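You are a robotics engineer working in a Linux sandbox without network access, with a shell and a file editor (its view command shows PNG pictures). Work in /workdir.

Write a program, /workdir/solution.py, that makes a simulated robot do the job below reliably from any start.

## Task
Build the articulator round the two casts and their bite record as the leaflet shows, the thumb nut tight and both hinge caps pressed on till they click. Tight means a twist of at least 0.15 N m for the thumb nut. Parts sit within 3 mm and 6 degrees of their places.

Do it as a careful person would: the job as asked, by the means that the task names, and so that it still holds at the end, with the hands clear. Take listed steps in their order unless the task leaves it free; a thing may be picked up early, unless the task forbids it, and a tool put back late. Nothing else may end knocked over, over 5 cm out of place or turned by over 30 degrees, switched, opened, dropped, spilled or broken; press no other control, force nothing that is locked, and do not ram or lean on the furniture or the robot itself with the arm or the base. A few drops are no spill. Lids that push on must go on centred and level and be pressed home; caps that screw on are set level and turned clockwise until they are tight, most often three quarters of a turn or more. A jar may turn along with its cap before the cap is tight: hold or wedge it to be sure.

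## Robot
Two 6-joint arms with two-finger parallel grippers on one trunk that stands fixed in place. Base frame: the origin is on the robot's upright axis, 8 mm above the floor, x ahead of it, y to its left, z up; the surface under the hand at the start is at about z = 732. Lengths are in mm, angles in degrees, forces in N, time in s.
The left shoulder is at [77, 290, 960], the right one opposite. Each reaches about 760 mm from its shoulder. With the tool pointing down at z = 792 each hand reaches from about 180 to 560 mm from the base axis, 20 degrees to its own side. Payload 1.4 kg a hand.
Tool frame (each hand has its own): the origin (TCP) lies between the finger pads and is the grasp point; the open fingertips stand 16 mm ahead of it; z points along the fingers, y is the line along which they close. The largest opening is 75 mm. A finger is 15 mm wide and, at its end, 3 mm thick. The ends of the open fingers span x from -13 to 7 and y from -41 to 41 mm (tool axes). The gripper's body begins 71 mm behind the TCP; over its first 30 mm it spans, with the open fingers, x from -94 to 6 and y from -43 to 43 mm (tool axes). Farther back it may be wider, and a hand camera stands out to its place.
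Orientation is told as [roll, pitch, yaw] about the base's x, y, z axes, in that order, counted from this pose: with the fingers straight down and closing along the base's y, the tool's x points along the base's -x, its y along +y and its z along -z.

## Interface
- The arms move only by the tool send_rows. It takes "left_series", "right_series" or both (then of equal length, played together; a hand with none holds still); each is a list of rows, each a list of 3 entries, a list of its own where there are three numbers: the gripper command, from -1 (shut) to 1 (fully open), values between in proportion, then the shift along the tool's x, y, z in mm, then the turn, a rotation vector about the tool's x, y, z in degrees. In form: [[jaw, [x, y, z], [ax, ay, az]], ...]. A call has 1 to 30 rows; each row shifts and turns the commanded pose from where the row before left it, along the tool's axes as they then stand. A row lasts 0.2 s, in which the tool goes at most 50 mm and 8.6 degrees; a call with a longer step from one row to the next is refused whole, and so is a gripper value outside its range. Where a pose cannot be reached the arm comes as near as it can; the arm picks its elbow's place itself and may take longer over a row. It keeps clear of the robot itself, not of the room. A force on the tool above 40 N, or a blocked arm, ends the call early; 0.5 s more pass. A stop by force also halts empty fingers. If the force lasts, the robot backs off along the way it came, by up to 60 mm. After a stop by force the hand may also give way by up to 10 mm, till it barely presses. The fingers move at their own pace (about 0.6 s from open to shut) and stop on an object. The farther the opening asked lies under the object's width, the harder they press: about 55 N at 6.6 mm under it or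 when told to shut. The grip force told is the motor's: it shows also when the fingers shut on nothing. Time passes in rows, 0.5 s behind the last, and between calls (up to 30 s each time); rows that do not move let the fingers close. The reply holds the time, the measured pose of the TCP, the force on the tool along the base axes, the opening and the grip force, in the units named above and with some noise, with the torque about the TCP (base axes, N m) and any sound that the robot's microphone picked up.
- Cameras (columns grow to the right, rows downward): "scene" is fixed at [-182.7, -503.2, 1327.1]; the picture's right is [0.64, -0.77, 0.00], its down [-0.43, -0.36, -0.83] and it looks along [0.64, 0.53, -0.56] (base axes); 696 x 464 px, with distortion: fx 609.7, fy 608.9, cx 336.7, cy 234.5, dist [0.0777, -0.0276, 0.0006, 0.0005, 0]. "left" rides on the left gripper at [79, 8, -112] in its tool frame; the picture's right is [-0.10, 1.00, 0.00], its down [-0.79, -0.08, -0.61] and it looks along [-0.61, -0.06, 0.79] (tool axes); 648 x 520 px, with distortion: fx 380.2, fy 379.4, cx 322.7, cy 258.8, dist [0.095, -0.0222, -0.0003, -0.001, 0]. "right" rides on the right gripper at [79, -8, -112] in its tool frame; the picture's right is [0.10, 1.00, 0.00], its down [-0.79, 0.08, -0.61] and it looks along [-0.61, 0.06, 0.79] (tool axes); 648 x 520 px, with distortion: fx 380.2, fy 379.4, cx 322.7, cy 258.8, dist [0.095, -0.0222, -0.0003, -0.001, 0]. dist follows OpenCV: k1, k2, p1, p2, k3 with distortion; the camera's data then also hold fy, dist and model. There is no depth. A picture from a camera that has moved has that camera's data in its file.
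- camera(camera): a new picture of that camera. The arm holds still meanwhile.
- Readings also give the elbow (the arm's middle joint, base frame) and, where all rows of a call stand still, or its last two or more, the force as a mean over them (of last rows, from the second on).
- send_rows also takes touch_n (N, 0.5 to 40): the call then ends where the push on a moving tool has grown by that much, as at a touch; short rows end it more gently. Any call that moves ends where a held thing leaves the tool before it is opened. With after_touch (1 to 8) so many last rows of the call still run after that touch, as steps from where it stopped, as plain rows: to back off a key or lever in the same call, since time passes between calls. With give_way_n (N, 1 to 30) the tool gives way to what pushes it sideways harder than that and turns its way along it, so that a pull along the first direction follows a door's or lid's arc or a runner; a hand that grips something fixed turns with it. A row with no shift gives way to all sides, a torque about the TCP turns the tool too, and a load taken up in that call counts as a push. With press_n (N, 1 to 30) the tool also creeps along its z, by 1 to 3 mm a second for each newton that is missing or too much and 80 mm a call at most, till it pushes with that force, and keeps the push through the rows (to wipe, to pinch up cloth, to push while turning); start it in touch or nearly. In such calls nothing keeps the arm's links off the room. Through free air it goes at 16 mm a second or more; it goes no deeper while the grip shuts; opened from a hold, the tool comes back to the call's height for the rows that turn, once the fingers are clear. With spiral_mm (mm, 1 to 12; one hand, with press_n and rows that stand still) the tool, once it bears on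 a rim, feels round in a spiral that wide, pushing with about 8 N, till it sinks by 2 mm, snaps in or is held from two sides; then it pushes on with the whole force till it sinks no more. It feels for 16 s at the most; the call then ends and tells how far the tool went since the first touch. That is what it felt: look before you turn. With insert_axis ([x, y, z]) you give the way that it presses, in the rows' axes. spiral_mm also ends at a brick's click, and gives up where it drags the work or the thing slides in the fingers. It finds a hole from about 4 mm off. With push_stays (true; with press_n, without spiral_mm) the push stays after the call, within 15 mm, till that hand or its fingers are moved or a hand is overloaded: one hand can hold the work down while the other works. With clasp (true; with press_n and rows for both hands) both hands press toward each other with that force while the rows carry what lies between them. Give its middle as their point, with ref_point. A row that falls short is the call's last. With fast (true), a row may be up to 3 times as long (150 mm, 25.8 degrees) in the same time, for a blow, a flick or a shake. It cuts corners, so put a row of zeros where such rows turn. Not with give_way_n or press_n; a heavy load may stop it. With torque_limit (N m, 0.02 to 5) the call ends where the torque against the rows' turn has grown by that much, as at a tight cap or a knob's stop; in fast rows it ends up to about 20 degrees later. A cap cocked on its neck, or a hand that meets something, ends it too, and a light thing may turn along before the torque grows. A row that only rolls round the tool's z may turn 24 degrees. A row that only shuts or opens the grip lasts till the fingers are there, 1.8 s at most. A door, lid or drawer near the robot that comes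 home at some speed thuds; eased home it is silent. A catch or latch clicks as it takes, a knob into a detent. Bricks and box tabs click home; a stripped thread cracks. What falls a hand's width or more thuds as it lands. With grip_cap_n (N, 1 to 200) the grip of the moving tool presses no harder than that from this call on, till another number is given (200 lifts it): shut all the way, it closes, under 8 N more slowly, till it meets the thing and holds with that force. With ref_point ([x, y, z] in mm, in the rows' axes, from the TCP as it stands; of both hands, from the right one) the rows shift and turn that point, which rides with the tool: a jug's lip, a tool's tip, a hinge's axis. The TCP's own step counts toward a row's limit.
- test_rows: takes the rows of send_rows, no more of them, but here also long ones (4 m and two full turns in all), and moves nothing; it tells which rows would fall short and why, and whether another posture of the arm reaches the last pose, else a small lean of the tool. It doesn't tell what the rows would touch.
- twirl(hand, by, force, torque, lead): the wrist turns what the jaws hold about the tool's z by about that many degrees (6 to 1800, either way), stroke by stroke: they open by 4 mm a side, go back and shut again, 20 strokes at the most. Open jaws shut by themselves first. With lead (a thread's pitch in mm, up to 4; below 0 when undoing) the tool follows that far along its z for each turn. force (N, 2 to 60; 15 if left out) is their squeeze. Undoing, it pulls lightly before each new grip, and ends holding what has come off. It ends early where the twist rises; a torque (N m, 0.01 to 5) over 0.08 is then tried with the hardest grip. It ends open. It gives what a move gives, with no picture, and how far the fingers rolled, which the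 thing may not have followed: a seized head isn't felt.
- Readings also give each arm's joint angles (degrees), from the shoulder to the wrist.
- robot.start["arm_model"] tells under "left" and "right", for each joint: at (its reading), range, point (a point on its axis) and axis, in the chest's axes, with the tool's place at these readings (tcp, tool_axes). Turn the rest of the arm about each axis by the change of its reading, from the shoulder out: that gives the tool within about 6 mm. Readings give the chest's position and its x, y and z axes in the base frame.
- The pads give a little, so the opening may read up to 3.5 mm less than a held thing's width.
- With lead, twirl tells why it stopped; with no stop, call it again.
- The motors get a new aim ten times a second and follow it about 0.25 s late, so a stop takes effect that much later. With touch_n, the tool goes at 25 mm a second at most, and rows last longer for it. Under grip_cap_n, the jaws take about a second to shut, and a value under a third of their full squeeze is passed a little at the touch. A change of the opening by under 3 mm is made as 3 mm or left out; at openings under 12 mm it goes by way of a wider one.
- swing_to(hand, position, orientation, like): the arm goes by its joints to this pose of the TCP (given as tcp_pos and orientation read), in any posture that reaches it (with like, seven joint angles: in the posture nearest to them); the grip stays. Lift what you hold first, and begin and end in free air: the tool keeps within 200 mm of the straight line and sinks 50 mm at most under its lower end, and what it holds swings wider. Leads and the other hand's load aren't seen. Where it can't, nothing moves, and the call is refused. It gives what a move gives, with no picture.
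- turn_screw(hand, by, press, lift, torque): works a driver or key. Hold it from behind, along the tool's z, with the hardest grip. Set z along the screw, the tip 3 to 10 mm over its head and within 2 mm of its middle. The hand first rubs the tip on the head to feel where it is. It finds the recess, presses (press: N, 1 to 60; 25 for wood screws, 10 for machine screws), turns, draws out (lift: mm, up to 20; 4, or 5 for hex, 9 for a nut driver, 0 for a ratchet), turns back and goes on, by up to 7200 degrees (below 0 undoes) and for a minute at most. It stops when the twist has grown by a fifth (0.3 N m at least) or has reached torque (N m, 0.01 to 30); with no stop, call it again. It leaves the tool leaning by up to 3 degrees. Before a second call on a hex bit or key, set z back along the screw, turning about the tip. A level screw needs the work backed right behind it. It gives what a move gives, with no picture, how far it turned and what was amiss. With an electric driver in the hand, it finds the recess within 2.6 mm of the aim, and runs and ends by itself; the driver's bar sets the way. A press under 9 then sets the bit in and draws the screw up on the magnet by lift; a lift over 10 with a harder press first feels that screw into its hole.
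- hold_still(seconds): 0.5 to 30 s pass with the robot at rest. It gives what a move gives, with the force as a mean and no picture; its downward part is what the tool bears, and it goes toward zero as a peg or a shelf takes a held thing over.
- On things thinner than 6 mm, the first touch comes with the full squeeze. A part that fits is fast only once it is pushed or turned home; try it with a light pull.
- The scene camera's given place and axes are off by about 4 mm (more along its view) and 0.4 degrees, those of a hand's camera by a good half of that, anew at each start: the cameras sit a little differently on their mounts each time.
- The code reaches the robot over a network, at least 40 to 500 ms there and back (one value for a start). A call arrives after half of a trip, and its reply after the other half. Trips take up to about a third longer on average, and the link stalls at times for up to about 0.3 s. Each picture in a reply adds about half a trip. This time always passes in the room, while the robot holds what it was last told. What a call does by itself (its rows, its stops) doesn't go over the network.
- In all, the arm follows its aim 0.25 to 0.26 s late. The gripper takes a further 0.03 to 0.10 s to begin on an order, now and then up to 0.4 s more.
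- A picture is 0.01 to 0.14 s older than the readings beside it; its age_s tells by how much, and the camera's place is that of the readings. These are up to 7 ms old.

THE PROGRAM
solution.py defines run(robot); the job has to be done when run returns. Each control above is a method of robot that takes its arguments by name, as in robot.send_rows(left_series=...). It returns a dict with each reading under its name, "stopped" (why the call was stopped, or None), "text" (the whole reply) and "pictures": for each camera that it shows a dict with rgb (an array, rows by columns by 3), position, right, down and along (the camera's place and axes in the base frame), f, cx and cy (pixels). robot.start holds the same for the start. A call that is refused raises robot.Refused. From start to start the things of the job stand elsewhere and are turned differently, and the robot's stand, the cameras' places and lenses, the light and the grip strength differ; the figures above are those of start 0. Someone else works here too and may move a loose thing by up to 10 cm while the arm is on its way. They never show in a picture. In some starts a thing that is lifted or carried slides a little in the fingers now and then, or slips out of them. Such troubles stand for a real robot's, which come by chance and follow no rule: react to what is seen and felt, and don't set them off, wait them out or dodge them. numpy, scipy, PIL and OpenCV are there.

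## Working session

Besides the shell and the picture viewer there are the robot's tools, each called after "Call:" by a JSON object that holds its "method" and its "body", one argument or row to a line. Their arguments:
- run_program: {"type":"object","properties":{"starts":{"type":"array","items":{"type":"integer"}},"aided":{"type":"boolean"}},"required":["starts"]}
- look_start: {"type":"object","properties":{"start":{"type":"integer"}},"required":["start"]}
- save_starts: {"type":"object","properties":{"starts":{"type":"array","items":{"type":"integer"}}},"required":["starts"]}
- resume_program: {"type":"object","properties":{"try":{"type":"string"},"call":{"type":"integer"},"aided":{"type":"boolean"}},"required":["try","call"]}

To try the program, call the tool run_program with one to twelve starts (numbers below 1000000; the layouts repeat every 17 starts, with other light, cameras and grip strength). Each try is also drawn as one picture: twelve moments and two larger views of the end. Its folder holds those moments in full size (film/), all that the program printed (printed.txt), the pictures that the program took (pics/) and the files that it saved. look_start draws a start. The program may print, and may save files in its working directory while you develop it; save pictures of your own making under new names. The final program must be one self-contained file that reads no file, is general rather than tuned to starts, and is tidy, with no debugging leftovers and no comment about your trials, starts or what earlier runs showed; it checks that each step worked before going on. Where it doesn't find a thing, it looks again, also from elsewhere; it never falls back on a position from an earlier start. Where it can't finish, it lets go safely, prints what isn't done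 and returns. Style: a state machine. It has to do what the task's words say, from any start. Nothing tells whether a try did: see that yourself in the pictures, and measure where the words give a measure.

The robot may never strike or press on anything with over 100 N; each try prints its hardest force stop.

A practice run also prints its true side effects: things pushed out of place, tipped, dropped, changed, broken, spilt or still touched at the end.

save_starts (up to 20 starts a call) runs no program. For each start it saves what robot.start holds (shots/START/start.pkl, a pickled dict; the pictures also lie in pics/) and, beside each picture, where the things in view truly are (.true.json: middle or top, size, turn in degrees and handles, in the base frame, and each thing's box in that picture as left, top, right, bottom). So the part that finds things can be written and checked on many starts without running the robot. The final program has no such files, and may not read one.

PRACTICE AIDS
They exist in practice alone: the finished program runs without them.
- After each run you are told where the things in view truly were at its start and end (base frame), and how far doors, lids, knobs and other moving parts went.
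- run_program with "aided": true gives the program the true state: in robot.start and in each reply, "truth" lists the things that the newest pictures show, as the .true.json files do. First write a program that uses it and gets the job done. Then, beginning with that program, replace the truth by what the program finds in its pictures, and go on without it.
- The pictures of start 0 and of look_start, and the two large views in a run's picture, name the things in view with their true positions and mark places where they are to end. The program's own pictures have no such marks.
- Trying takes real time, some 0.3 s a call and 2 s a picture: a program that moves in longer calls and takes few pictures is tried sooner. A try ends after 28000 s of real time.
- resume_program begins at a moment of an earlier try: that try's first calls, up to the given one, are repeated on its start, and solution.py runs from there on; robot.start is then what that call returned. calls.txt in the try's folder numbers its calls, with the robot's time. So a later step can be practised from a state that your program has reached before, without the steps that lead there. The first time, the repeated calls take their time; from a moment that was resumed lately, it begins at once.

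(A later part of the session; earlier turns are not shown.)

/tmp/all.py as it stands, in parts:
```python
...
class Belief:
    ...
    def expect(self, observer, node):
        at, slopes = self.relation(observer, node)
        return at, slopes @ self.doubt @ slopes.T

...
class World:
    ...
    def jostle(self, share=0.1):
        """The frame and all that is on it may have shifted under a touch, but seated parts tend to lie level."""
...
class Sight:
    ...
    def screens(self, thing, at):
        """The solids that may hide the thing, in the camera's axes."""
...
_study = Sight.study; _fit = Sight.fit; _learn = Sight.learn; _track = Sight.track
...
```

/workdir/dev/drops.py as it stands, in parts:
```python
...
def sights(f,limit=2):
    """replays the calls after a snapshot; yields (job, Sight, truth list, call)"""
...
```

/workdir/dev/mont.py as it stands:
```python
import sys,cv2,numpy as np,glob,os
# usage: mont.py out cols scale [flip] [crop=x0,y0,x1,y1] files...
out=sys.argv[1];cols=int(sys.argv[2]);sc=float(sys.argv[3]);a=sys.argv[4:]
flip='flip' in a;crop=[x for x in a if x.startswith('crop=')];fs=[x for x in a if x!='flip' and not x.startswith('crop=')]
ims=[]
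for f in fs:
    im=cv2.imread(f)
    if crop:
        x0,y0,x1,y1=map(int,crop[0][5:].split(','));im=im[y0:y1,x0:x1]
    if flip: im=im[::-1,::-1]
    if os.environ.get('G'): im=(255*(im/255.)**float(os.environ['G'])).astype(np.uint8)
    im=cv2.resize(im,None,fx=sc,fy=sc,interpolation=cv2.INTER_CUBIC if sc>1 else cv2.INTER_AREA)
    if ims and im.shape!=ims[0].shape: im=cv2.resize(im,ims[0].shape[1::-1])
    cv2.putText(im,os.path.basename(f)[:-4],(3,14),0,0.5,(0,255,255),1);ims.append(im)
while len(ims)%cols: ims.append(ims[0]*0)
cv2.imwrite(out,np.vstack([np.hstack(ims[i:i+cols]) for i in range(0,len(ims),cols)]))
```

```bash
cd /workdir && cat src/g_hand.py; sed -n 1,400p src/i_planner.py
```

```text
# ---------------------------------------------------------------------------
# Moving a soft arm exactly: commands lead the joints by their friction and load
# ---------------------------------------------------------------------------

class Setback(Exception):
    """A step did not work."""


CAMERA_MOUNT = {"left": from_twist([80.49, 7.14, -111.49, -0.4973, -0.54676, 1.60152]),
                "right": from_twist([79.49, -6.96, -111.98, -0.53443, -0.48377, 1.41511])}
STIFFNESS = np.radians([80, 80, 80, 10, 10, 10])              # N m per degree
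FRICTION = np.array([0.3, 1.35, 0.72, 0.62, 0.6, 0.6])        # degrees that a moving joint trails
SMALLEST_STEP = np.array([0.25, 0.17, 0.6, 0.14, 0.15, 0.5])  # degrees; smaller steps are lost in stick and slip


class Hand:
    def __init__(self, robot, belief, name):
        self.robot, self.name = robot, name
        self.reply = robot.start
        self.linkage = Linkage(belief, name, self.read_joints())
        self.tool = Node(belief, self.linkage, np.eye(4), spread(0.5, 0.1))
        self.camera = Node(belief, self.tool, CAMERA_MOUNT[name], spread(2.5, 0.25))
        self.told_mount = inverse(self.read_pose()) @ View(robot.start["pictures"][name]).told
        self.command, self.load, self.friction = self.joints, np.zeros(6), FRICTION
        self.opening, self.squeeze = WIDE_OPEN, 30.0
        self.in_step, self.sounds = False, []
        self.other = None

    def reading(self, what):
        return np.array(self.reply[f"{self.name}_{what}"], float)

    def read_pose(self):
        turn = Rotation.from_euler("xyz", self.reading("orientation"), degrees=True)
        return pose(self.reading("tcp_pos"), turn.as_matrix() @ DOWNWARD)

    def read_joints(self):
        """The joint angles, with the rounding of their readings taken out by way of the pose's."""
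        joints, told = np.delete(self.reading("joint angles"), 2), self.read_pose()
        points, axes, tool = chain(self.name, joints)
        slopes = np.c_[np.radians(np.cross(axes, tool[:3, 3] - points)), axes, np.eye(6)].T
        misses = np.r_[told[:3, 3] - tool[:3, 3], np.degrees(to_twist(told @ inverse(tool))[3:]), np.zeros(6)]
        return joints + np.linalg.lstsq(slopes, misses, rcond=None)[0]

    @property
    def joints(self):
        return self.linkage.joints

    @property
    def gap(self):
        return float(self.reading("finger_gap"))

    @property
    def blocked(self):
        return norm(self.reading("ft_force")) > 12

    def joints_for(self, tool):
        return self.linkage.joints_for(tool @ inverse(self.tool.rest))

    def tool_at(self, joints):
        return self.linkage.tool_at(joints) @ self.tool.rest

    def take(self, reply):
        self.reply = reply
        self.sounds += re.findall("snap|click|pop", str(reply.get("heard")))
        self.linkage.follow(self.read_joints())

    def picture(self):
        view = View(self.robot.camera(camera=self.name)["pictures"][self.name])
        self.linkage.follow(backward(self.name, view.told @ inverse(self.told_mount)))
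        return view

    def synchronise(self):
        """Makes the commanded pose a known one; rows only tell steps from it."""
        if self.in_step:
            return
        here = self.read_pose()
        try:
            self.take(self.robot.swing_to(hand=self.name, position=self.reading("tcp_pos").tolist(),
                                          orientation=self.reading("orientation").tolist()))
            self.in_step = True
        except self.robot.Refused:
            return
        self.command = backward(self.name, here)

    def rows_to(self, command):
        for count in itertools.count(1):
            poses = [forward(self.name, joints) for joints in np.linspace(self.command, command, count + 1)]
            steps = np.array([to_twist(inverse(a) @ b) for a, b in zip(poses, poses[1:])])
            if norm(steps[:, :3]).max() < 48 and norm(steps[:, 3:]).max() < np.radians(8.4):
                self.command, jaw = command, 2 * self.opening / WIDE_OPEN - 1
                return [[jaw, step[:3].tolist(), np.degrees(step[3:]).tolist()] for step in steps]

    def send(self, commands, **options):
        rows = [row for command in commands for row in self.rows_to(command)]
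        for first in range(0, len(rows), 30):
            series = {f"{self.name}_series": rows[first:first + 30]}
            self.take(self.robot.send_rows(**series, grip_cap_n=self.squeeze, **options))
            reasons = [f"{key}: {text}" for key, text in self.reply.items()
                       if text and (key.startswith("stopped") or "out of reach" in key)]
            if reasons:
                self.command, self.in_step = self.joints, False
                raise Setback(reasons[0])

    def follow(self, path, push=0.0, point=PAD, free=True, **options):
        """Goes through these joint angles and comes to rest, all the while pushing down at a point of the tool."""
        before, path = self.joints, np.vstack([self.joints, path, *[path[-1]] * 3])
        way = np.tanh(np.diff(path[:-3], axis=0) / 0.02)
        lead = self.friction * np.vstack([0.8 * way[0], way, way[-1], way[-1], 0.4 * way[-1]])
        if push:
            lead += [self.lead_for(joints, point, -push * UP) for joints in path]
        self.send(path + self.load + lead, **options)
        if free and not self.blocked:
            steady = np.abs(way[-3:].mean(0)) > 0.95
            short = np.clip(path[-1] - self.joints, -1, 1) * steady * np.where(np.abs(path[-1] - before) > 1.5, 1, 0.6)
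            self.load = np.clip(self.load + 0.55 * short, -2.5, 2.5)
            self.friction = np.clip(self.friction + 0.15 * short * way[-1], 0.7 * FRICTION, 1.6 * FRICTION)

    def line(self, start, goal, pace):
        """Joint angles along a straight way between two sets of them, pace mm apart."""
        a, b = self.tool_at(start), self.tool_at(goal)
        count = int(max(norm(b[:3, 3] - a[:3, 3]), 4 * np.abs(goal - start).max()) / pace) + 1
        swung = np.linspace(start, goal, count + 1)[1:]
        straight = np.array([self.joints_for(pose(position, self.tool_at(joints)[:3, :3]))
                             for joints, position in zip(swung, np.linspace(a[:3, 3], b[:3, 3], count + 1)[1:])])
        return straight if min(map(leeway, straight)) > -1 else swung

    def glide(self, goal, pace=8.0, free=True):
        joints = self.joints_for(goal)
        if leeway(joints) < -4:
            raise Setback("the arm does not reach there")
        self.follow(self.line(self.joints, joints, pace), free=free)

    def missing(self, goal, point):
        """The shift of a point of the tool, and the turn, that would bring the tool to the goal."""
        here = self.tool.placed
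        return np.r_[apply(goal, point) - apply(here, point), to_twist(goal @ inverse(here))[3:]]

    def lead_for(self, joints, point, force, twist=0.0):
        """The lead of the joints for a force at a point of the tool and a twist about the upright."""
        torques = joint_torques(self.name, joints, force, apply(forward(self.name, joints), point))
        return (torques + twist * chain(self.name, joints)[1][:, 2]) / STIFFNESS

    def step_to(self, goal, point, slack=1.0):
        """The joints' step to a goal near by; where the elbow or the trunk joint would jump, the wrist makes up for it."""
        twists = self.linkage.twists(self.joints)
        twists[:3] += np.cross(twists[3:].T, apply(self.tool.placed, point)).T
        weights, missing, moving = np.array([1, 1, 0.6, 30, 30, 50]), self.missing(goal, point), np.ones(6, bool)
        for joint in (2, 0, 0):
            step = np.linalg.lstsq(weights[:, None] * twists * moving, weights * missing, rcond=1e-6)[0]
            moving[joint] = abs(step[joint]) > SMALLEST_STEP[joint]
        moving &= np.abs(step) > SMALLEST_STEP * [1, slack, 1, slack, slack, slack]
        return moving * (step + np.sign(step) * JOINT_PLAY + self.linkage.play)

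    def creep(self, goal, point, push=0.0, free=True):
        path = np.linspace(self.joints, self.joints + self.step_to(goal, point), 3)[1:]
        self.follow(path, push, point, free)

    def settle(self, goal, point=PAD, slack=1.0):
        for _ in range(6):
            step = self.step_to(goal, point, slack)
            if not step.any():
                return
            if np.abs(step).max() > 3:
                self.glide(goal)
            else:
                self.creep(goal, point)
            if self.blocked:
                self.relax()
                raise Setback("the hand has met something")

    def lean(self, path, push, point=PAD, twist=0.0):
        """Aims at these joint angles in turn, pushing down at a point of the tool and twisting clockwise."""
        commands = [joints + self.load + self.lead_for(joints, point, -push * UP, -twist) for joints in path]
        self.send(commands if len(commands) > 1 else [(self.command + commands[0]) / 2, commands[0]])

    def relax(self):
        self.lean([self.joints], 0.0)

    def set_jaws(self, opening, squeeze=None):
        self.opening, self.squeeze = float(np.clip(opening, 0, WIDE_OPEN)), squeeze or self.squeeze
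        self.send([self.command] * (3 if opening else 7))


# ---------------------------------------------------------------------------
# Choosing grasps and ways that are within reach and clear of everything
# ---------------------------------------------------------------------------

TILTS = [quarter + tilt for quarter in (-180, -90, 0, 90) for tilt in (0, 12, 24, 36, 44, 49, 54, 66, 78)]
CARRY_HEIGHT = 75.0
STOPOVER_COST = 4.0
STROKE_STEP = 8.0
PARKED = np.array([-20.0, -13.0, 108.0, 60.0, 90.0, 0.0])


def block(*spans):
    return halfspaces(list(itertools.product(*spans)))


TRUNK = [block((-200, 168), (-470, 470), (820, 905)), block((-200, 50), (-50, 50), (0, 1800))]
BENCH = block((-200, 1500), (-1500, 1500), (-100, 0))
SURROUNDINGS = [block((-400, 500), (-1200, -495), (-100, 185)), block((50, 500), (-1200, -570), (0, 420)),
                block((345, 600), (-1200, 1200), (0, 1200)), block((-200, 500), (462, 1200), (0, 70))]
WRIST_BALLS = np.array([(x, y, -88, 20) for x in (-78, -55, -32, -10) for y in (-34, -11, 11, 34)]
                       + [(-44, 0, z, 38) for z in (-120, -145, -170)]
                       + [(x, 0, -132 + 0.2 * x, 12) for x in (5, 25, 45, 62)] + [(84, 0, -119, 23)], float)


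@functools.lru_cache(maxsize=None)
def gripper_balls(gap):
    """Rows of centre and radius that fill the fingers, the wrist and the camera."""
    balls, sections = [], np.array(FINGER_SECTIONS[::-1], float)
    for z in (14, 9, 3, -4, -12, -21, -32, -45, -60):
        back, inner, outer = (np.interp(z, sections[:, 0], column) for column in sections.T[1:])
        radius = (outer - inner) / 2
        for x in np.linspace(back + radius, 6.2 - radius, int((6.2 - back) / (5 + radius)) + 2):
            balls += [(x, side * (gap / 2 + inner + radius), z, radius) for side in (1, -1)]
    return np.vstack([balls, WRIST_BALLS])


def arm_balls(hand, joints, tool_balls):
    points = chain(hand.name, joints)[0]
    links = np.vstack([np.linspace(points[2], points[3], 7), points[3:5].mean(0)])
    return (np.vstack([apply(hand.tool_at(joints), tool_balls[:, :3]), links]),
            np.r_[tool_balls[:, 3], np.full(len(links), 45.0)])


class Room:
    """All that one arm has to keep clear of: the things but for those left out, and the parts to come at their places."""

    def __init__(self, world, hand, left_out=(), to_come=()):
        self.hand, self.bench = hand, world.bench.placed[2, 3]
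        self.things = [planes for part in to_come for planes in screens_of(part.shape, world.place_of(part))]
        for thing in world.things:
            if thing.found and thing not in left_out:
                margin = [0, 0, 0, 8 * (thing is world.leaflet)]
                self.things += [planes - margin for planes in screens_of(thing.shape, thing.placed)]
        solids = self.things + TRUNK + [BENCH @ inverse(world.bench.placed)]
        if world.site is not None:
            solids += [planes @ inverse(world.site) for planes in SURROUNDINGS]
        self.planes, self.firsts = np.vstack(solids), np.cumsum([0] + [len(planes) for planes in solids[:-1]])
        self.other = arm_balls(hand.other, PARKED, WRIST_BALLS)

    def distances(self, points):
        return np.maximum.reduceat(self.planes[:, :3] @ points.T + self.planes[:, 3:], self.firsts).min(0)

    def clearance(self, joints, tool_balls):
        centres, radii = arm_balls(self.hand, joints, tool_balls)
        between = (cdist(centres, self.other[0]) - self.other[1]).min(1) - 20
        return (np.minimum(self.distances(centres), between) - radii).min()

    def way(self, goal, held=None):
        """Legs of joint angles from here to the goal: up, across and down."""
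        hand, balls = self.hand, gripper_balls(round(self.hand.gap))
        if held:
            balls = np.vstack([balls, np.c_[apply(held.rest, held.shape.skin), np.full(len(held.shape.skin), 2.0)]])
        ends = [hand.tool_at(joints) for joints in (hand.joints, goal)]
        heights = [(apply(end, balls[:, :3])[:, 2] - balls[:, 3]).min() - self.bench for end in ends]
        wanted = [min(self.clearance(hand.joints, balls) - 2, 8), 18, min(self.clearance(goal, balls) - 2, 8)]
        direct = hand.line(hand.joints, goal, 15)
        if len(direct) < 6 and min(self.clearance(joints, balls) for joints in direct) > min(wanted):
            return [direct]
        best = -np.inf, None
        for level, pull in itertools.product(CARRY_HEIGHT + np.arange(0, 160, 25), (0, 60, 130)):
            stops = [hand.joints, *(self.above(end, level - height, pull) for end, height in zip(ends, heights)), goal]
            legs = [hand.line(a, b, pace) for a, b, pace in zip(stops, stops[1:], (15, 22, 15))]
            short = min(min(self.clearance(joints, balls) for joints in leg) - need for leg, need in zip(legs, wanted))
            if short > best[0]:
                best = short, [leg for leg, start in zip(legs, stops) if np.abs(leg[-1] - start).max() > 0.5]
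            if short > 0:
                break
        if best[0] < -8:
            raise Setback("there is no clear way")
        return best[1]

    def above(self, tool, rise, pull):
        joints = self.hand.joints_for(shifted(tool, rot("z", self.bearing(tool[:3, 3])) @ [-pull, 0, max(rise, 0)]))
        return np.clip(joints, JOINT_LOW + 1, JOINT_HIGH - 1)

    def bearing(self, point):
        x, y, _ = point - SHOULDER * [1, SIDE[self.hand.name], 1]
        return np.degrees(np.arctan2(y, x))

    def vantages(self, point, distances):
        """Poses of the tool from which its camera has a good view of the point."""
        for yaw in self.bearing(point) + np.array([-25, 25]):
            for tilt, away in itertools.product((32, 20, 5, -10, 45), distances):
                tool = pose(point, rot("z", yaw) @ rot("y", -tilt) @ DOWNWARD) @ pose((0.35 * away - 36, 0, -away))
                if self.strain(tool, 0) < 3 and self.clearance(self.hand.joints_for(tool), gripper_balls(WIDE_OPEN)) > 20:
                    yield tool
                    break

    def strain(self, tool, rise):
        """How awkward it is for the arm to go straight up and down between the tool's pose and the rise above it."""
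        cost = 0.0
        for lift in (0, rise):
            joints = self.hand.joints_for(shifted(tool, lift * UP))
            if leeway(joints) < 2:
                return np.inf
            cost += (max(0, 10 - leeway(joints)) / 8) ** 2 + (max(0, 60 - joints[2]) / 18) ** 2
            cost += (joints[5] / 130) ** 2 + ((joints[4] - 90) / 50) ** 2
        return cost

    def crowding(self, tool, rise, opening, watched):
        """How near the arm comes to other things there, and whether they hide the watched point."""
        balls = gripper_balls(opening).copy()
        balls[:, 3] += np.clip(0.12 * (9 - balls[:, 2]), 0, 5)
        clear = min(self.clearance(self.hand.joints_for(shifted(tool, lift * UP)), balls) for lift in (4, rise / 2, rise))
        eye = apply(tool, self.hand.camera.rest[:3, 3]) + rise / 2 * UP
        if clear < 0.5:
            return np.inf
        return (max(0, 6 - clear) / 2) ** 2 + 0.7 * hidden(self.things, eye, watched[None])[0]

    def cost(self, tool, rise, opening):
        strain = self.strain(tool, rise)
        return strain if strain == np.inf else strain + self.crowding(tool, rise, opening, apply(tool, PAD))


@dataclass
class Move:
    """One carry of a part; pick and place are the tool's poses in the part's axes."""
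    cost: float
    hand: Hand
    grip: Grip
    tilt: float
    pick: np.ndarray
    place: np.ndarray
    stopover: tuple = None      # what it is put on and where, if that is not yet its seat
    origin: tuple = None        # what it was taken from, and where


@dataclass
class Touch:
    """The shut fingers' tips bear on a spot of the part, counted from its middle, and may draw it along by a shift."""
    cost: float
    hand: Hand
    attitude: np.ndarray
    spot: np.ndarray
    shift: np.ndarray


@dataclass
class Stroke:
    """A grasp of the nut, counted from its middle, that the hand can turn from the yaw first down to the yaw last."""
    hand: Hand
    grasp: np.ndarray
    opening: float
    first: float
    last: float
    turned: float = 0.0

    @property
    def halfway(self):
        return (self.first + self.last) / 2

    @property
    def yaw(self):
        return self.halfway + wrap(yaw_of(self.hand.tool.placed @ inverse(self.grasp)) - self.halfway)

    @property
    def middle(self):
        return (self.hand.tool.placed @ inverse(self.grasp))[:3, 3]

    def tool(self, middle, yaw):
        return pose(middle, rot("z", yaw)) @ self.grasp

    def arc(self, middle, yaw, pace=STROKE_STEP):
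        """Joint angles that turn the hand to a yaw, while it soon gets to the given middle."""
        yaw = min(yaw, self.first + 2)
        shares = np.linspace(0, 1, max(int(abs(yaw - self.yaw) / pace) + 2, 4))[1:]
        soon = np.minimum(shares * max(abs(yaw - self.yaw) / 60, 1), 1)
        return [self.hand.joints_for(self.tool(self.middle + near * (middle - self.middle), self.yaw + share * (yaw - self.yaw)))
                for share, near in zip(shares, soon)]

    def drawn_arc(self, place):
        """The rest of the stroke, degree by degree, drawing the nut toward its place."""
        draw = np.clip(2 * (place[:3, 3] - self.middle), -3, 3) * [1, 1, 0]
        return self.arc(self.middle + draw - 0.5 * UP, self.last, 1.0)


def top_of(shape, at):
    return apply(at, np.vstack(shape.corners))[:, 2].max()


def hover(shape, at, tool):
    """How far above a grasp the tool is clear of the shape."""
    return max(top_of(shape, at) - apply(tool, PAD)[2] + 20, 30)


@functools.lru_cache(maxsize=None)
def grasp_of(grip, tilt):
    """The tool's pose in the part's axes, with the fingers leaning away from the camera by the tilt."""
    cosine, sine = np.cos(np.radians(tilt)), np.sin(np.radians(tilt))
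    above_level = grip.low + 5.5 * abs(cosine) + 6 * abs(sine) - grip.level
    pad = upright(grip.x, 0, grip.level + np.clip(2 * cosine, -1, 1) * above_level, grip.yaw)
    return pad @ pose(rotation=rot("y", -tilt) @ DOWNWARD) @ pose(-PAD)


def slant(tool):
    """The cost of a grasp that is not straight from above, with the fingers side by side."""
    lean, heel = 180 - tilt_of(tool), np.degrees(np.arcsin(min(abs(tool[2, 1]), 1)))
    return (lean / 50) ** 2 + (heel / 15) ** 2 if lean < 60 and heel < 30 else np.inf


def fingertip(attitude):
    """The lowest point of the shut fingers, in the tool's axes."""
    return np.r_[np.tanh(-8 * attitude[2, :2]) * [5.5, 2.8], 15.5]


def touching(attitude, point):
    return pose(point, attitude) @ pose(-fingertip(attitude))


def cheapest(holds):
    return min((cost for cost, _ in holds.values()), default=np.inf)


class Planner:
    def __init__(self, world, part, left_out=(), to_come=()):
        self.world, self.part = world, part
        self.rooms = [Room(world, hand, [part, *left_out], to_come) for hand in world.hands]

    def holds(self, at, mouth=0.0):
        """For each hand, grip and tilt that will do for the part at that pose: the cost and the grasp."""
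        part, table, watched = self.part, {}, apply(at, self.part.shape.middle)
        turns = part.turns(np.degrees(np.arctan2(at[2, 1], at[2, 0])) if part.kind.period == ROUND else 0)
        for grip, tilt in itertools.product(part.kind.grips, TILTS):
            tools = [tool for tool in at @ turns @ grasp_of(grip, tilt) if tool[2, 2] < 0 and slant(tool) < np.inf]
            for room in self.rooms if tools else ():
                rise, key, best = max(hover(part.shape, at, tools[0]), mouth + 15), (room.hand, grip, tilt), np.inf
                strains = [room.strain(tool, rise) + slant(tool) + grip.cost / 2 + part.mishaps[key] for tool in tools]
                for i in np.argsort(strains):
                    if strains[i] >= best:
                        break
                    cost = strains[i] + room.crowding(tools[i], rise, grip.opening, watched)
                    if cost < best:
                        best, table[key] = cost, (cost, inverse(at) @ tools[i])
        return table

    def picks(self):
        return self.holds(self.part.placed)

    def next_move(self, picks=None):
        """The first move of the cheapest way to the seat. Given picks of its own, the part only goes aside."""
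        def best_move(holds, onward):
            moves = [Move(cost + onward[key][0], *key, grasp, *onward[key][1:])
                     for key, (cost, grasp) in holds.items() if key in onward]
            return min(moves, key=lambda move: move.cost, default=None)

        def cheaper(*moves):
            return min(filter(None, moves), key=lambda move: move.cost, default=None)

        to_seat, to_stopover, stops = self.holds(self.world.seat_of(self.part), self.part.kind.mouth), {}, []
        move = None if picks else best_move(self.picks, to_seat)
        picks = picks or self.picks
        for tried, stopovers in enumerate(self.stopovers(self.stances) if picks else ()):
            if move and move.cost < STOPOVER_COST + 2 + 5 * tried:
                break
            stops += [(stop, self.holds(stop[0].placed @ stop[1], 20)) for stop in stopovers]
            for stop, holds in stops * 4:
                wobble = (apply(stop[1], self.part.shape.middle)[2] / 25) ** 2 * (stop[0] is self.world.bench)
                then = cheaper(best_move(holds, to_seat), best_move(holds, to_stopover))
                for key, (cost, grasp) in holds.items() if then else ():
                    cost += STOPOVER_COST + wobble + then.cost
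                    if cost < to_stopover.get(key, [np.inf])[0]:
                        to_stopover[key] = cost, grasp, stop
            move = cheaper(move, best_move(picks, to_stopover))
        return move

    def resting_place(self, move):
        """Where the held part can be put down as it now lies in the fingers: best where it came from."""
        part, room = self.part, self.rooms[self.world.hands.index(move.hand)]
        as_held = [part.shape.lying(part.placed[:3, :3])]
        for parent, rest in itertools.chain([move.origin], *self.stopovers(self.stances), *self.stopovers(as_held)):
            if room.cost(parent.placed @ rest @ inverse(part.rest), 20, move.grip.opening) < 12:
                return parent, rest
        return move.origin

    @property
    def stances(self):
        """A part is put down no farther from upright than it lies; only the pin, which would not stand, is laid down."""
        low, high = (45, 135) if self.part.kind is PIN else (0, tilt_of(self.part.placed) + 45)
        return [stance for stance in self.part.kind.stances if low <= tilt_of(stance) < high]

    def stopovers(self, stances):
        """For one free spot after the other, the ways in which the part can be put down there."""
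        world, part = self.world, self.part
        for other in world.parts:
            if other.kind is part.kind is POST and other is not part and other.parent is not world.frame:
                yield [(world.frame, other.seat)]
        reach = max(norm(apply(stance, part.shape.skin)[:, :2]).max() for stance in stances)
        grid = np.array(list(itertools.product(np.arange(-170 + reach, 150, 20), np.arange(-420, 421, 20), [8])))
        spots = apply(world.site, grid)
        free = outside(self.rooms[0].things, spots) - reach
        far = norm(spots[:, :2] - [400, 0]) + 0.6 * norm(spots - part.middle) - 3 * np.minimum(free, 25 + 50 * (len(stances) > 1))
        far[free < 12] = np.inf
        for _ in range(5):
            if far.min() < np.inf:
                spot = spots[np.argmin(far)]
                far[norm(spots - spot) < 80] = np.inf
                yield [(world.bench, upright(*apply(inverse(world.bench.placed), spot)[:2], 0, yaw) @ stance)
                       for stance in stances for yaw in part.kind.yaws(stance, 30)]

    def drag(self):
        """The easiest way to draw the part to where it can be gripped, once it has slid off what it leans on."""
        part, lying, drags = self.part, self.world.laid_down(self.part), []
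        skin, lengths = apply(lying, part.shape.skin), np.arange(0, 121, 10)
        for heading in range(0, 360, 20):
            way = rot("z", heading)[:, 0]
            overlaps = [(outside(self.rooms[0].things, skin + length * way) < 1).sum() for length in lengths]
            for length, overlap in zip(lengths[1:], overlaps[1:]):
                if overlap > 1.3 * overlaps[0] or not self.world.on_bench(part.middle + 2 * length * way):
                    break
                if length % 40 == 0 and not overlap and cheapest(self.holds(shifted(lying, (length - 10) * way))) < 12:
                    drags += self.touches(length * way)
                    break
        return min(drags, key=lambda drag: drag.cost, default=None)

    def touches(self, shift):
        part = self.part
        column = np.arange(0, 60, 0.25)[:, None] * UP - 3 * unit(shift)
        spot = column[np.flatnonzero(outside(screens_of(part.shape, part.placed), part.middle + column) < 0.1).max(initial=0)]
        for room, swing, lean, roll in itertools.product(self.rooms, range(-50, 51, 25), (10, 22, 32, 40, 48, 55), range(-90, 91, 30)):
            attitude = rot("z", room.bearing(part.middle) + swing) @ rot("y", -lean) @ rot("z", roll) @ DOWNWARD
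            cost = norm(shift) / 20 + (lean / 50) ** 2 + abs(attitude[2, 1])
            for share in (0, 1, 0.5):
                if cost < np.inf:
                    cost += room.cost(touching(attitude, part.middle + spot + share * shift), 16, 0) / 2
            if cost < np.inf:
                yield Touch(cost, room.hand, attitude, spot, shift)

    def stroke(self):
        """The longest clockwise turn that a hand can give the part where it is."""
        part, best = self.part, (1.0, None)
        grip = part.kind.grips[0]
        for room, tilt in itertools.product(self.rooms, (15, 8, 24, 36)):
            stroke = None
            for yaw in np.arange(176, -180, -STROKE_STEP):
                if stroke is None:
                    grasp, worth = pose(-part.shape.middle) @ grasp_of(grip, tilt), -abs(tilt - 15) / 5
                    stroke = Stroke(room.hand, grasp, grip.opening, yaw, yaw)
                tool = stroke.tool(part.middle, yaw)
                cost = room.strain(tool, 3)
                if cost > 5 or room.crowding(tool, 10, stroke.opening, part.middle) > 6:
                    stroke = None
                    continue
                worth += 1 - cost / 8
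                if worth > best[0]:
                    best = worth, replace(stroke, last=yaw)
        if best[1] is None:
            raise Setback("neither hand can turn it")
        return best[1]
```

```bash
cd /workdir && cat dev/fit_parts.py | head -120; cat dev/snap.py dev/lib.py dev/ed.py; cat src/b_shape.py
```

```text
from calib import *
def hept(P): return mirrored([(P['xr'],P['yr']),(P['x1'],P['y1']),(P['x2'],P['y2']),(P['x3'],0)])
def upper(P,_=None):
    s=Shape(2,'green').prism(hept(P),P['z0'],P['z1'],P['r'],crease=.5)
    s.prism(circle(P['sr'],P['sx'],0,16),P['z1']+10,P['sz'],0,foot=0,top=.3,side=.3).prism(circle(P['dr'],P['dx'],0,16),P['dz']-1,P['dz'],0,foot=0,side=0,crease=1,top=.2)
    return s
def lower(P,_=None):
    s=Shape(2,'yellow').prism(hept(P),P['z0'],P['z1'],P['r'],crease=.5)
    o=mirrored([(P['a0'],P['b0']),(0,P['b1']),(-14,P['b2']),(P['a3'],8),(P['a4'],0)]);i=mirrored([(17,15),(0,11),(-10,8),(-15,4),(-17,0)])
    for a,b,c,d in zip(o,o[1:],i,i[1:]):
        s.solid([(*p,z) for p in(a,b,c,d) for z in(P['z1'],P['tz'])]);A,B=np.r_[a,P['tz']],np.r_[b,P['tz']]
        s.edge(A,B,UP,np.cross(unit(B-A),UP),P['tr'],0,.3)
    return s
def rec_outline(P): return mirrored([(P['xr'],P['yr']),(P['x1'],P['y1']),(P['x2'],P['y2']),(P['x3'],P['y3']),(P['x4'],0)])
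def record(P,_=None): return Shape(2,'purple').prism(rec_outline(P),0,P['z1'],P['r'],crease=.2)
def plate(P,_=None): return Shape(2,'blue').prism(rectangle(-27,27,27),P['z0'],20,P['r']).hole(rectangle(-P['hl'],P['hl'],P['hw']),P['hz']+3,.3,3)
def table(P,_=None): return Shape().prism(circle(P['R']),P['z0'],22,P['r']).hole(circle(P['r1']),22,.3).hole(circle(P['r2']),P['hz']+5,.3,5)
def nut(P,_=None): return Shape(2,'brass').prism(circle(P['R']),P['z0'],P['z1'],P['r'],crease=0).hole(circle(P['r1'],n=16),P['z1'],1)
def cap(P,_=None): return Shape(2,'red').prism(circle(P['R']),P['z0'],P['z1'],P['r'],crease=0)
ALONG_Y=pose((0,0,0),rot('x',-90))
def arm(P,_=None):
    s=Shape().prism(rectangle(-75,P['bx']+1,P['w']),P['z0'],P['z1'],P['r'],foot=.5,crease=.5).prism(rectangle(P['bx'],P['ex'],P['by']),P['bz0'],P['bz1'],P['r'],foot=.5,crease=.5)
    for a,b in((P['by'],P['ay']),(-P['ay'],-P['by'])): s.prism(circle(P['ar'],n=16),a,b,0,crease=0,at=pose((P['ax'],0,P['az']),rot('x',-90)))
    for k in '123': s.hole(circle(P['r'+k],P['h'+k],0,16),P['z1'],1)
    return s
def post(P,_=None):
    s=Shape().prism(rectangle(-P['a'],P['a'],P['b']),P['z0'],P['z1'],P['r'],crease=.5,foot=.3)
    A=np.arccos(P['g']/P['R']);t=np.linspace(-A,A,8);o=P['R']*np.c_[np.cos(t),np.sin(t)]
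    for sg in(1,-1): s.prism(o*sg,P['z1'],P['z2'],0,foot=0,top=.3,crease=.3)
    return s
def pin(P,_=None): return Shape().prism(circle(P['R']),P['z0'],114,P['r'],crease=0).prism(circle(P['sr'],n=16),28,P['z0']+1,0,top=0,foot=0,side=.5)
def stand(P,_=None):
    s=Shape(3,'wood').prism(rectangle(-P['a'],P['a'],75),P['z0'],30,P['r'])
    for y in(-50,0,50): s.solid([(x*(11 if y else 5),y+d*(9 if y else 5),z) for x in(-1,1) for d in(-1,1) for z in(30,124)])
    return s
PARTS={
'upper':('green upper cast',upper,dict(xr=28.5,yr=29,x1=0,y1=29,x2=-22,y2=19,x3=-28.5,z0=19,z1=36,r=1,sr=3,sx=2,sz=60,dr=3,dx=20,dz=41),dict(xr=.2,x3=.2)),
'lower':('yellow lower cast',lower,dict(xr=28.5,yr=29,x1=0,y1=29,x2=-22,y2=19,x3=-28.5,z0=8,z1=23,r=1,a0=18,b0=27,b1=23,b2=16,a3=-20,a4=-22,tz=39,tr=2),dict(xr=.2,x3=.2,z0=.3)),
'record':('bite record',record,dict(xr=24,yr=31.5,x1=0,y1=26,x2=-16,y2=17,x3=-22,y3=8,x4=-24,z1=11,r=.3),dict(xr=.2,x4=.3,z1=.5)),
'plate':('mounting plate',plate,dict(z0=8,r=1.5,hl=18,hw=14,hz=18),{}),
'table':('incisal table',table,dict(R=15,z0=8,r=.7,r1=7.5,r2=4.5,hz=19),dict(R=.05)),
'nut':('thumb nut',nut,dict(R=12,z0=0,z1=14,r=1,r1=3.2),dict(R=.05,z1=.01)),
'cap':('hinge cap',cap,dict(R=13.5,z0=0,z1=15,r=1),dict(R=.25,z0=.01)),
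'arm':('articulator arm',arm,dict(bx=61,ex=75,w=12,z0=1,z1=11,r=.8,by=45,bz0=0,bz1=12,ay=67,ar=3.5,ax=68,az=6,r1=3.7,r2=3.7,r3=4.3,h1=30,h2=12,h3=-60),dict(ex=.1,bz1=.1)),
'post':('fork post',post,dict(a=11,b=9,z0=20,z1=98,r=1,g=4,R=10,z2=113),dict(a=.1,b=.1,z0=.3)),
'pin':('incisal pin',pin,dict(R=9,z0=95,r=1,sr=3.5),dict(R=.1)),
'stand':('post stand',stand,dict(a=25,z0=0,r=1),{}),
}
def all_views():
    out=[]
    for run in('007_start0','007_start1','007_start4','007_start12'):
        R=calibrate(run);T=truth(run)
        for v,f in R.obs: v.cam=R.frame.placed@inverse(f.at);v.T=T;v.sd=(1.2,.3);out.append(v)
        if run=='007_start0':
            for v in shots('005_start0'):
                if v.tag not in('finger','leaf','start'): R.at(v);v.T=T;v.sd=(2,.5);out.append(v)
    return out
if __name__=='__main__':
  V=all_views();ims=[]
  PP=json.load(open('partsP.json')) if os.path.exists('partsP.json') else {}
  for key in sys.argv[1:]:
    name,build,P,sig=PARTS[key];P={k:v+.0123 for k,v in P.items()}
    if os.environ.get('AGAIN'): P={**P,**{k:v for k,v in PP[key].items() if k not in sig}}
    S=build(P);obs=[]
    for v in V:
        for t in v.T.get(name,[]):
            g=inverse(v.cam)@upright(*t['centre'][:2],t['foot_top_z'][0],t['yaw']+90)
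            if norm(g[:3,3])>(330 if key in('arm','post','pin','stand') else 300): continue
            ol=Outline(v,S,g,v.scr,None)
            if ol.weight[ol.contour].sum()<.5*ol.whole: continue
            f=search(v,S,[g],v.scr,10,S.colour);del v.edges
            obs.append(dict(views=[(v,None,v.scr)],at=f[0][1],guess=g,doubt=spread(v.sd[0],[v.sd[1]+2*(key=='pin')]*2+[v.sd[1]+.3])))
    obs=sorted(obs,key=lambda o:norm(o['guess'][:3,3]))[:14]
    print(key,end=': ');P=shape_ba(build,P,{'*':2.5,'r':.5,**sig},obs,iters=(4,3,2,1.5,1,1,.7,.7,.7));S=build(P);PP[key]=P
    print('   mean offset',np.mean([to_twist(inverse(o['guess'])@o['at']) for o in obs],0)*[1,1,1,57,57,57],'scores',np.array([Fit(o['views'][0][0],S,o['at'],o['doubt'],o['views'][0][2],3).score for o in obs]))
    W=dict(arm=360,stand=360,table=100,nut=100,cap=100).get(key,180)
    ims+=[draw(o['views'][0][0],[(S,o['at'],o['views'][0][2])],360/W,(W,W)) for o in obs[:5]]
  json.dump(PP,open('partsP.json','w'));mont(ims,5)
"""from snap import * ; job=load('runs/X/s....pkl')"""
import sys,os,glob,json,re,pickle,time
os.environ['OPENBLAS_NUM_THREADS']='1'
text=''.join(open(f).read()+'\n' for f in sorted(glob.glob('/workdir/src/*.py')))+open('/workdir/dev/wrapper.py').read()
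open('/tmp/all.py','w').write(text);exec(compile(text,'/tmp/all.py','exec'))
def pic(f):
    d=json.load(open(f[:-3]+'json'));d['rgb']=cv2.imread(f)[...,::-1];return d
class Fake:
    Refused=RuntimeError;pics=0;clock=0;truth=[];n=0
    def camera(s,camera): return {'pictures':{camera:pic(s.file)}}
def load(f):
    u=_U(open(os.path.join('/workdir',f),'rb'));u.spy=Fake();j=u.load();globals()['JOB']=j
    for h in j.world.hands: h.sounds=[]
    return j
import os;os.environ["OPENBLAS_NUM_THREADS"]="1"
import glob,os,pickle,sys,json,time
_here=os.path.dirname(os.path.abspath(__file__))
for _f in sorted(glob.glob(_here+'/../src/*.py')): exec(compile(open(_f).read(),_f,'exec'))
np.set_printoptions(suppress=True,linewidth=200,precision=2)
def _path(p): return '/workdir/'+(p if '/' in p else 'src/'+p)
def sub(p,a,b):
    s=open(_path(p)).read()
    if s.count(a)!=1: return print('EDIT FAILED',p,s.count(a),a[:70])
    open(_path(p),'w').write(s.replace(a,b))
def between(p,a,b,new):
    """replaces from a up to (not including) b; b None = end of file"""
    s=open(_path(p)).read()
    if s.count(a)!=1 or (b and b not in s[s.index(a)+1:]): return print('EDIT FAILED',p,s.count(a),a[:70])
    i=s.index(a);j=s.index(b,i+1) if b else len(s)
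    open(_path(p),'w').write(s[:i]+new+s[j:])
# ---------------------------------------------------------------------------
# Shapes: unions of convex solids, with the edges that a camera can see
# ---------------------------------------------------------------------------

def rectangle(x0, x1, half_y, y=0.0):
    return np.array([[x0, y - half_y], [x1, y - half_y], [x1, y + half_y], [x0, y + half_y]], float)


def circle(radius, x=0.0, y=0.0, n=32):
    angles = np.arange(n) * 2 * np.pi / n
    return np.c_[x + radius * np.cos(angles), y + radius * np.sin(angles)]


def mirrored(half):
    """An outline from its left half, given from the rear to the front."""
    return np.array(list(half) + [(x, -y) for x, y in reversed(half) if y], float)


def halfspaces(points):
    return np.unique(ConvexHull(points).equations.round(5), axis=0)


def outside(solids, points):
    """How far, at least, each point is from the convex solids."""
    return np.min([(points @ planes[:, :3].T + planes[:, 3]).max(-1) for planes in solids], 0, initial=np.inf)


def hidden(solids, eye, points, slack=0.4):
    """Which points have one of the convex solids between them and the eye."""
    out = np.zeros(len(points), bool)
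    rays = points - eye
    for planes in solids:
        start = planes[:, :3] @ eye + planes[:, 3] + slack
        rate = rays @ planes[:, :3].T
        rate[np.abs(rate) < 1e-9] = 1e-9
        t = -start / rate
        enter = np.where(rate < 0, t, 0).max(1)
        out |= enter < np.where(rate > 0, t, 1).min(1).clip(None, 1)
    return out


class Shape:
    """Its edges under the height shade lie in its own shadow, and count only where it is seen from below."""

    def __init__(self, spacing=2.0, colour=None, shade=-np.inf):
        self.spacing, self.colour, self.shade = spacing, colour, shade
        self.solids, self.corners = [], []
        self.samples = np.zeros((0, 16))

    def edge(self, a, b, n1, n2, radius, crease, weight, sunk=0.0):
        """Samples of an edge between two faces, rounded off by the radius, perhaps sunk into a solid."""
        length = norm(b - a)
        count = max(1, int(round((length - 2) / self.spacing)))
        margin = min(1.0 / length, 0.5)
        along = margin + (1 - 2 * margin) * (np.arange(count) + 0.5) / count
        core = a + along[:, None] * (b - a) - radius * (n1 + n2) / (1 + n1 @ n2)
        weight *= min(1.0, length / count / self.spacing)
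        rest = np.r_[(b - a) / length, n1, n2, radius, crease * weight, weight, sunk]
        self.samples = np.vstack([self.samples, np.c_[core, np.tile(rest, (count, 1))]])

    def solid(self, points):
        self.solids.append(halfspaces(points))
        self.corners.append(np.asarray(points, float))
        return self

    def prism(self, outline, z0, z1, radius=0.0, top=1.0, side=1.0, foot=1.0, crease=0.3, at=np.eye(4)):
        """An upright prism; top, side and foot are the weights of those edges."""
        n, axes = len(outline), at[:3, :3]
        low, high = (apply(at, np.c_[outline, np.full(n, z)]) for z in (z0, z1))
        normals = np.cross(unit(np.roll(low, -1, 0) - low), axes[:, 2])
        for i in range(n):
            j = (i + 1) % n
            if top:
                self.edge(high[i], high[j], axes[:, 2], normals[i], radius, crease, top)
            if foot:
                self.edge(low[i], low[j], -axes[:, 2], normals[i], radius, crease, foot)
            if side:
                sharp = normals[i - 1] @ normals[i] < 0.9
                self.edge(low[i], high[i], normals[i - 1], normals[i], radius * sharp, crease * sharp, side)
        return self.solid(np.vstack([low, high]))

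    def hole(self, outline, z, weight=0.5, sunk=0.0, face=UP):
        rim = np.c_[outline, np.full(len(outline), z)] - sunk * face
        for a, b in zip(rim, np.roll(rim, -1, 0)):
            self.edge(a, b, face, np.cross(UP, unit(b - a)), 0.0, 1.0, weight, sunk)
        return self

    def contour(self, points, outward, toward, weight=1.0):
        """A line that is an outline for any eye lying roughly in the direction toward."""
            side = unit(np.cross(b - a, toward))
            side *= np.sign(side @ outward)
            front = unit(np.cross(side, b - a))
            self.edge(a, b, unit(front + 0.1 * side), unit(0.1 * side - front), 0.0, 0.0, weight)
        return self

    def box(self):
        corners = np.vstack(self.corners)
        return np.array([corners.min(0), corners.max(0)])

    @property
    def middle(self):
        return self.box.mean(0)

    def radius(self):
        return norm(np.vstack(self.corners) - self.middle).max()

    def skin(self):
        """Some points all over the shape."""
        points = np.vstack(self.corners + [self.samples[:, :3]])
        return points[np.unique(np.round(points / 8), axis=0, return_index=True)[1]]

    def lying(self, rotation):
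        """The pose in which the shape, turned so, touches a level top with its middle over the origin."""
        x, y, _ = rotation @ self.middle
        return pose((-x, -y, -(np.vstack(self.corners) @ rotation[2]).min()), rotation)

    def footings(self):
        """The outward directions of the faces that it can rest on without tipping, the steadiest first."""
        centre = np.average([corners.mean(0) for corners in self.corners], 0,
                            [ConvexHull(corners).volume for corners in self.corners])
        planes = halfspaces(np.vstack(self.corners))
        heights = -planes @ np.r_[centre, 1]
        feet = np.c_[centre + heights[:, None] * planes[:, :3], np.ones(len(planes))]
        return [planes[i, :3] for i in np.argsort(heights) if (planes @ feet[i]).max() < 0.002]

    def seen_from(self, eye):
        """Points, outward directions and weights of the edges seen from the eye."""
        s = self.samples
        to_eye = unit(eye - s[:, :3])
        facing1, facing2 = (s[:, 6:9] * to_eye).sum(1), (s[:, 9:12] * to_eye).sum(1)
        contour = facing1 * facing2 < 0
        weight = np.where(contour, s[:, 14], s[:, 13] * (np.minimum(facing1, facing2) > 0.2))
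        keep = (weight > 0) & ((s[:, 2] > self.shade) | (eye[2] < self.shade))
        s, to_eye, contour, weight = s[keep], to_eye[keep], contour[keep], weight[keep]
        middle = unit(s[:, 6:9] + s[:, 9:12])
        across = unit(np.cross(s[:, 3:6], to_eye))
        across *= np.where((across * middle).sum(1) < 0, -1, 1)[:, None]
        points = s[:, :3] + s[:, 12:13] * np.where(contour[:, None], across, middle)
        lifted = points + (0.3 + 0.5 * s[:, 12:13]) * middle + 1.5 * to_eye + s[:, 15:] * s[:, 6:9]
        keep = ~hidden(self.solids, eye, lifted, 0.05)
        return points[keep], s[keep, 3:6], across[keep], weight[keep], (contour & (s[:, 15] == 0))[keep]
```

```bash
cd /workdir && grep -n "def shape_ba" -A45 dev/*.py | cut -c1-220 | sed 's/^dev\/[a-z_]*.py-[0-9]*-//' | head -70; ls runs/031_start44/*.pkl | tr '\n' ' ' | sed 's/runs\/031_start44\///g'
```

```text
dev/tools.py:41:def shape_ba(build,P,sig,obs,iters=(6,5,4,3,2,1.5,1,1,.7,.7,.7,.7),quiet=False,bias_sig=1e-3):
    """P dict of params, sig dict of prior sigmas (0/absent = fixed). obs: list of dict(views=[(view,arg,screens)],at,guess,doubt)"""
    P=dict(P);P0=dict(P);names=[k for k in P if sig.get(k,sig.get('*',0))>0];n=len(names)+1;bias=0
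    for scale in iters:
        cache={}
        def shapes(arg):
            if arg not in cache: cache[arg]=[build(P,arg)]+[build({**P,k:P[k]+1e-6},arg) for k in names]
            return cache[arg]
        S=np.diag([1/sig.get(k,sig.get('*'))**2 for k in names]+[1/bias_sig**2]);g=S@np.array([P0[k]-P[k] for k in names]+[-bias]);back=[];allm=[]
        for o in obs:
            H=np.zeros((6+n,6+n));b=np.zeros(6+n);pr=np.linalg.inv(o['doubt']);H[:6,:6]=pr;b[:6]=-pr@to_twist(inverse(o['guess'])@o['at'])
            for v,arg,scr in o['views']:
                ss=shapes(arg);ol=Outline(v,ss[0],o['at'],scr,max(3,round(2*scale)))
                if len(ol.points)<=8: continue
                eye=inverse(o['at'])[:3,3];p0=ss[0].seen_from(eye)[0]
                J=ol.slopes(o['at']);cols=[]
                for s in ss[1:]:
                    p=s.seen_from(eye)[0];d,i=cKDTree(p).query(ol.points)
                    cols.append(np.where(d<1e-4,((p[i]-ol.points)*J[:,:3]).sum(1)/1e-6,0))
                J=np.c_[J,np.array(cols+[ol.contour*1.]).T]
                miss,clear=ol.misses(o['at'],scale);miss=miss-bias*ol.contour
                w=ol.weight*clear*np.minimum(ol.length,6)/EDGE_VARIANCE/(1+(miss/(1.5*scale))**2)**2*min(1,1/scale**2)
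                H+=J.T@(w[:,None]*J);b+=J.T@(w*miss);allm+=list(miss[(clear>.3)&ol.contour])
            Hi=np.linalg.inv(H[:6,:6]);S+=H[6:,6:]-H[6:,:6]@Hi@H[:6,6:];g+=b[6:]-H[6:,:6]@Hi@b[:6];back.append((Hi,H[:6,6:],b[:6]))
        d=np.linalg.solve(S,g);bias+=d[-1]
        for k,x in zip(names,d): P[k]+=x
        for o,(Hi,B,b) in zip(obs,back): o['at']=o['at']@from_twist(Hi@(b-B@d))
    sd=np.sqrt(np.diag(np.linalg.inv(S)));allm=np.abs(allm)
    if not quiet: print(', '.join('%s=%.2f(%.2f)'%(k,P[k],s) for k,s in zip(names,sd)),'bias %.2f(%.2f) | med miss %.2f inl %.2f n %d'%(bias,sd[-1],np.median(allm),(allm<1).mean(),len(obs)))
    return P
def fit_mount(views,h):
    at=inverse(MOUNT0[h]);A=adjoint(MOUNT0[h]);C=A@spread(2.3,0.25)@A.T
    for v in views:
        if v.h==h and v.gap>30:
            f=Fit(v,finger_outlines(v.gap),at,C,(),20);at=f.at;C=np.linalg.inv(np.linalg.inv(C)+f.information)
    return inverse(at)
def prep(run,tags=None,mrun=None):
    V=shots(run,tags);F=shots(mrun or run,['fing']);M={h:fit_mount(F,h) for h in MOUNT0}
    for v in V:
        v.mount=M[v.h];v.scr=screens_of(gripper_shape(round(v.gap)),inverse(v.mount));v.cam=v.tool@v.mount
    return V
def truth(run):
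    T={}
    for t,r,c in pickle.load(open(f'/workdir/runs/{run}/log.pkl','rb'))[:30]:
        for x in r.get('truth',[]):
            if 'yaw' in x and not any(x['centre']==y['centre'] for y in T.get(x['name'],[])): T.setdefault(x['name'],[]).append(x)
calls.pkl s0037_choose.pkl s0048_lift.pkl s0054_insert.pkl s0068_choose.pkl s0083_lift.pkl s0089_insert.pkl s0107_choose.pkl s0117_lift.pkl s0123_insert.pkl s0142_choose.pkl s0152_lift.pkl s0158_insert.pkl s0189_choose.pkl s0201_lift.pkl s0207_insert.pkl s0228_choose.pkl s0241_lift.pkl s0243_lift.pkl s0249_insert.pkl s0280_choose.pkl s0296_lift.pkl s0302_insert.pkl s0321_choose.pkl s0336_lift.pkl s0342_insert.pkl s0363_choose.pkl s0379_lift.pkl s0381_lift.pkl s0387_insert.pkl s0406_choose.pkl s0418_lift.pkl s0424_insert.pkl s0439_choose.pkl s0453_tighten.pkl s0470_tighten.pkl s0492_tighten.pkl s0509_tighten.pkl s0531_tighten.pkl s0554_tighten.pkl s0576_tighten.pkl s0598_tighten.pkl s0615_tighten.pkl s0635_tighten.pkl s0655_tighten.pkl s0676_choose.pkl s0688_lift.pkl s0694_insert.pkl s0714_choose.pkl s0733_choose.pkl s0743_lift.pkl s0749_insert.pkl s0774_choose.pkl s0790_choose.pkl s0802_lift.pkl s0808_insert.pkl s1029_recover.pkl s1033_insert.pkl s1225_recover.pkl s1231_insert.pkl s1260_choose.pkl s1267_lift.pkl s1273_insert.pkl s1463_recover.pkl s1467_insert.pkl s1673_choose.pkl s1673_inspect.pkl s1708_choose.pkl s1708_inspect.pkl start.pkl 
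```

```bash
cd /workdir && cat > dev/gather.py <<'EOF'
"""dev/py dev/gather.py out part run:from-to ... : replays and stores (file, at, doubt, screens, call) for every view of a part"""
from drops import *
out,name=sys.argv[1:3];D=[]
for spec in sys.argv[3:]:
    run,rng=spec.split(':');a,b=map(int,rng.split('-'))
    snaps=sorted(glob.glob(f'/workdir/runs/{run}/s[0-9]*.pkl'));f=[s for s in snaps if int(os.path.basename(s)[1:5])<=a][-1]
    nxt=[s for s in snaps if a<int(os.path.basename(s)[1:5])<=b]
    for s,e in zip([f]+nxt,[int(os.path.basename(x)[1:5]) for x in nxt]+[b]):
        for j,S,T,n in sights(s,999):
            if n>e: break
            p=j.world.named[name];j.world.jostle() if p.done else None
            S.fits={};S.learned={};_study(S)
            if p in S.confirmed:
                at,doubt=S.belief.expect(S.camera,p);D.append(dict(file=j.world.robot.file,at=at,screens=S.screens(p,at),n=n,run=run,parent=getattr(p.parent,'name','x'),score=S.learned[p].score,seen=S.learned[p].seen,frame=S.belief.expect(S.camera,j.world.frame)[0],others={x.name:S.belief.expect(S.camera,x)[0] for x in S.confirmed}))
pickle.dump(D,open(out,'wb'));print(len(D))
EOF
for r in 33 34 35 37 38 40 41 43 44 46; do echo -n "$r: "; grep -E "^(APPROACH arm|APPROACH thumb|APPROACH left cap|INSERT incisal pin|INSPECT|FINISH)" runs/031_start$r/log.txt | sed -E 's/ t=.*//; s/APPROACH //; s/INSERT incisal//' | tr '\n' ' '; echo; done
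python3 dev/mont.py /tmp/m1.png 2 0.85 runs/031_start44/v0790.jpg runs/031_start44/v0808.jpg $(ls runs/031_start44/v08[1-3]*.jpg | head -2)
```

```text
33: arm #347 thumb nut #388 left cap #750 left cap #779  pin #858  pin #984 INSPECT  #1030 INSPECT  #1071 INSPECT  #1107 FINISH  #1119 
34: arm #319 thumb nut #361 left cap #626  pin #791 INSPECT  #881 INSPECT  #915 FINISH  #926 
35: arm #341 thumb nut #402 left cap #703  pin #830 INSPECT  #873 FINISH  #884 
37: arm #367 arm #408 thumb nut #461 left cap #801  pin #943 INSPECT  #998 INSPECT  #1041 INSPECT  #1080 FINISH  #1092 
38: arm #355 thumb nut #402 left cap #672  pin #833 INSPECT  #881 FINISH  #893 
40: arm #384 thumb nut #425 thumb nut #438 left cap #761  pin #888 INSPECT  #925 FINISH  #936 
41: arm #324 thumb nut #366 left cap #645  pin #804 INSPECT  #847 INSPECT  #882 FINISH  #893 
43: arm #336 thumb nut #382 left cap #701  pin #829 INSPECT  #865 INSPECT  #902 INSPECT  #929 INSPECT  #964 FINISH  #975 
44: arm #363 thumb nut #406 left cap #676  pin #808  pin #1033  pin #1231  pin #1273  pin #1467 INSPECT  #1673 INSPECT  #1708 FINISH  #1719 
46: arm #320 thumb nut #359 left cap #630  pin #751 INSPECT  #817 INSPECT  #852 FINISH  #863 
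```

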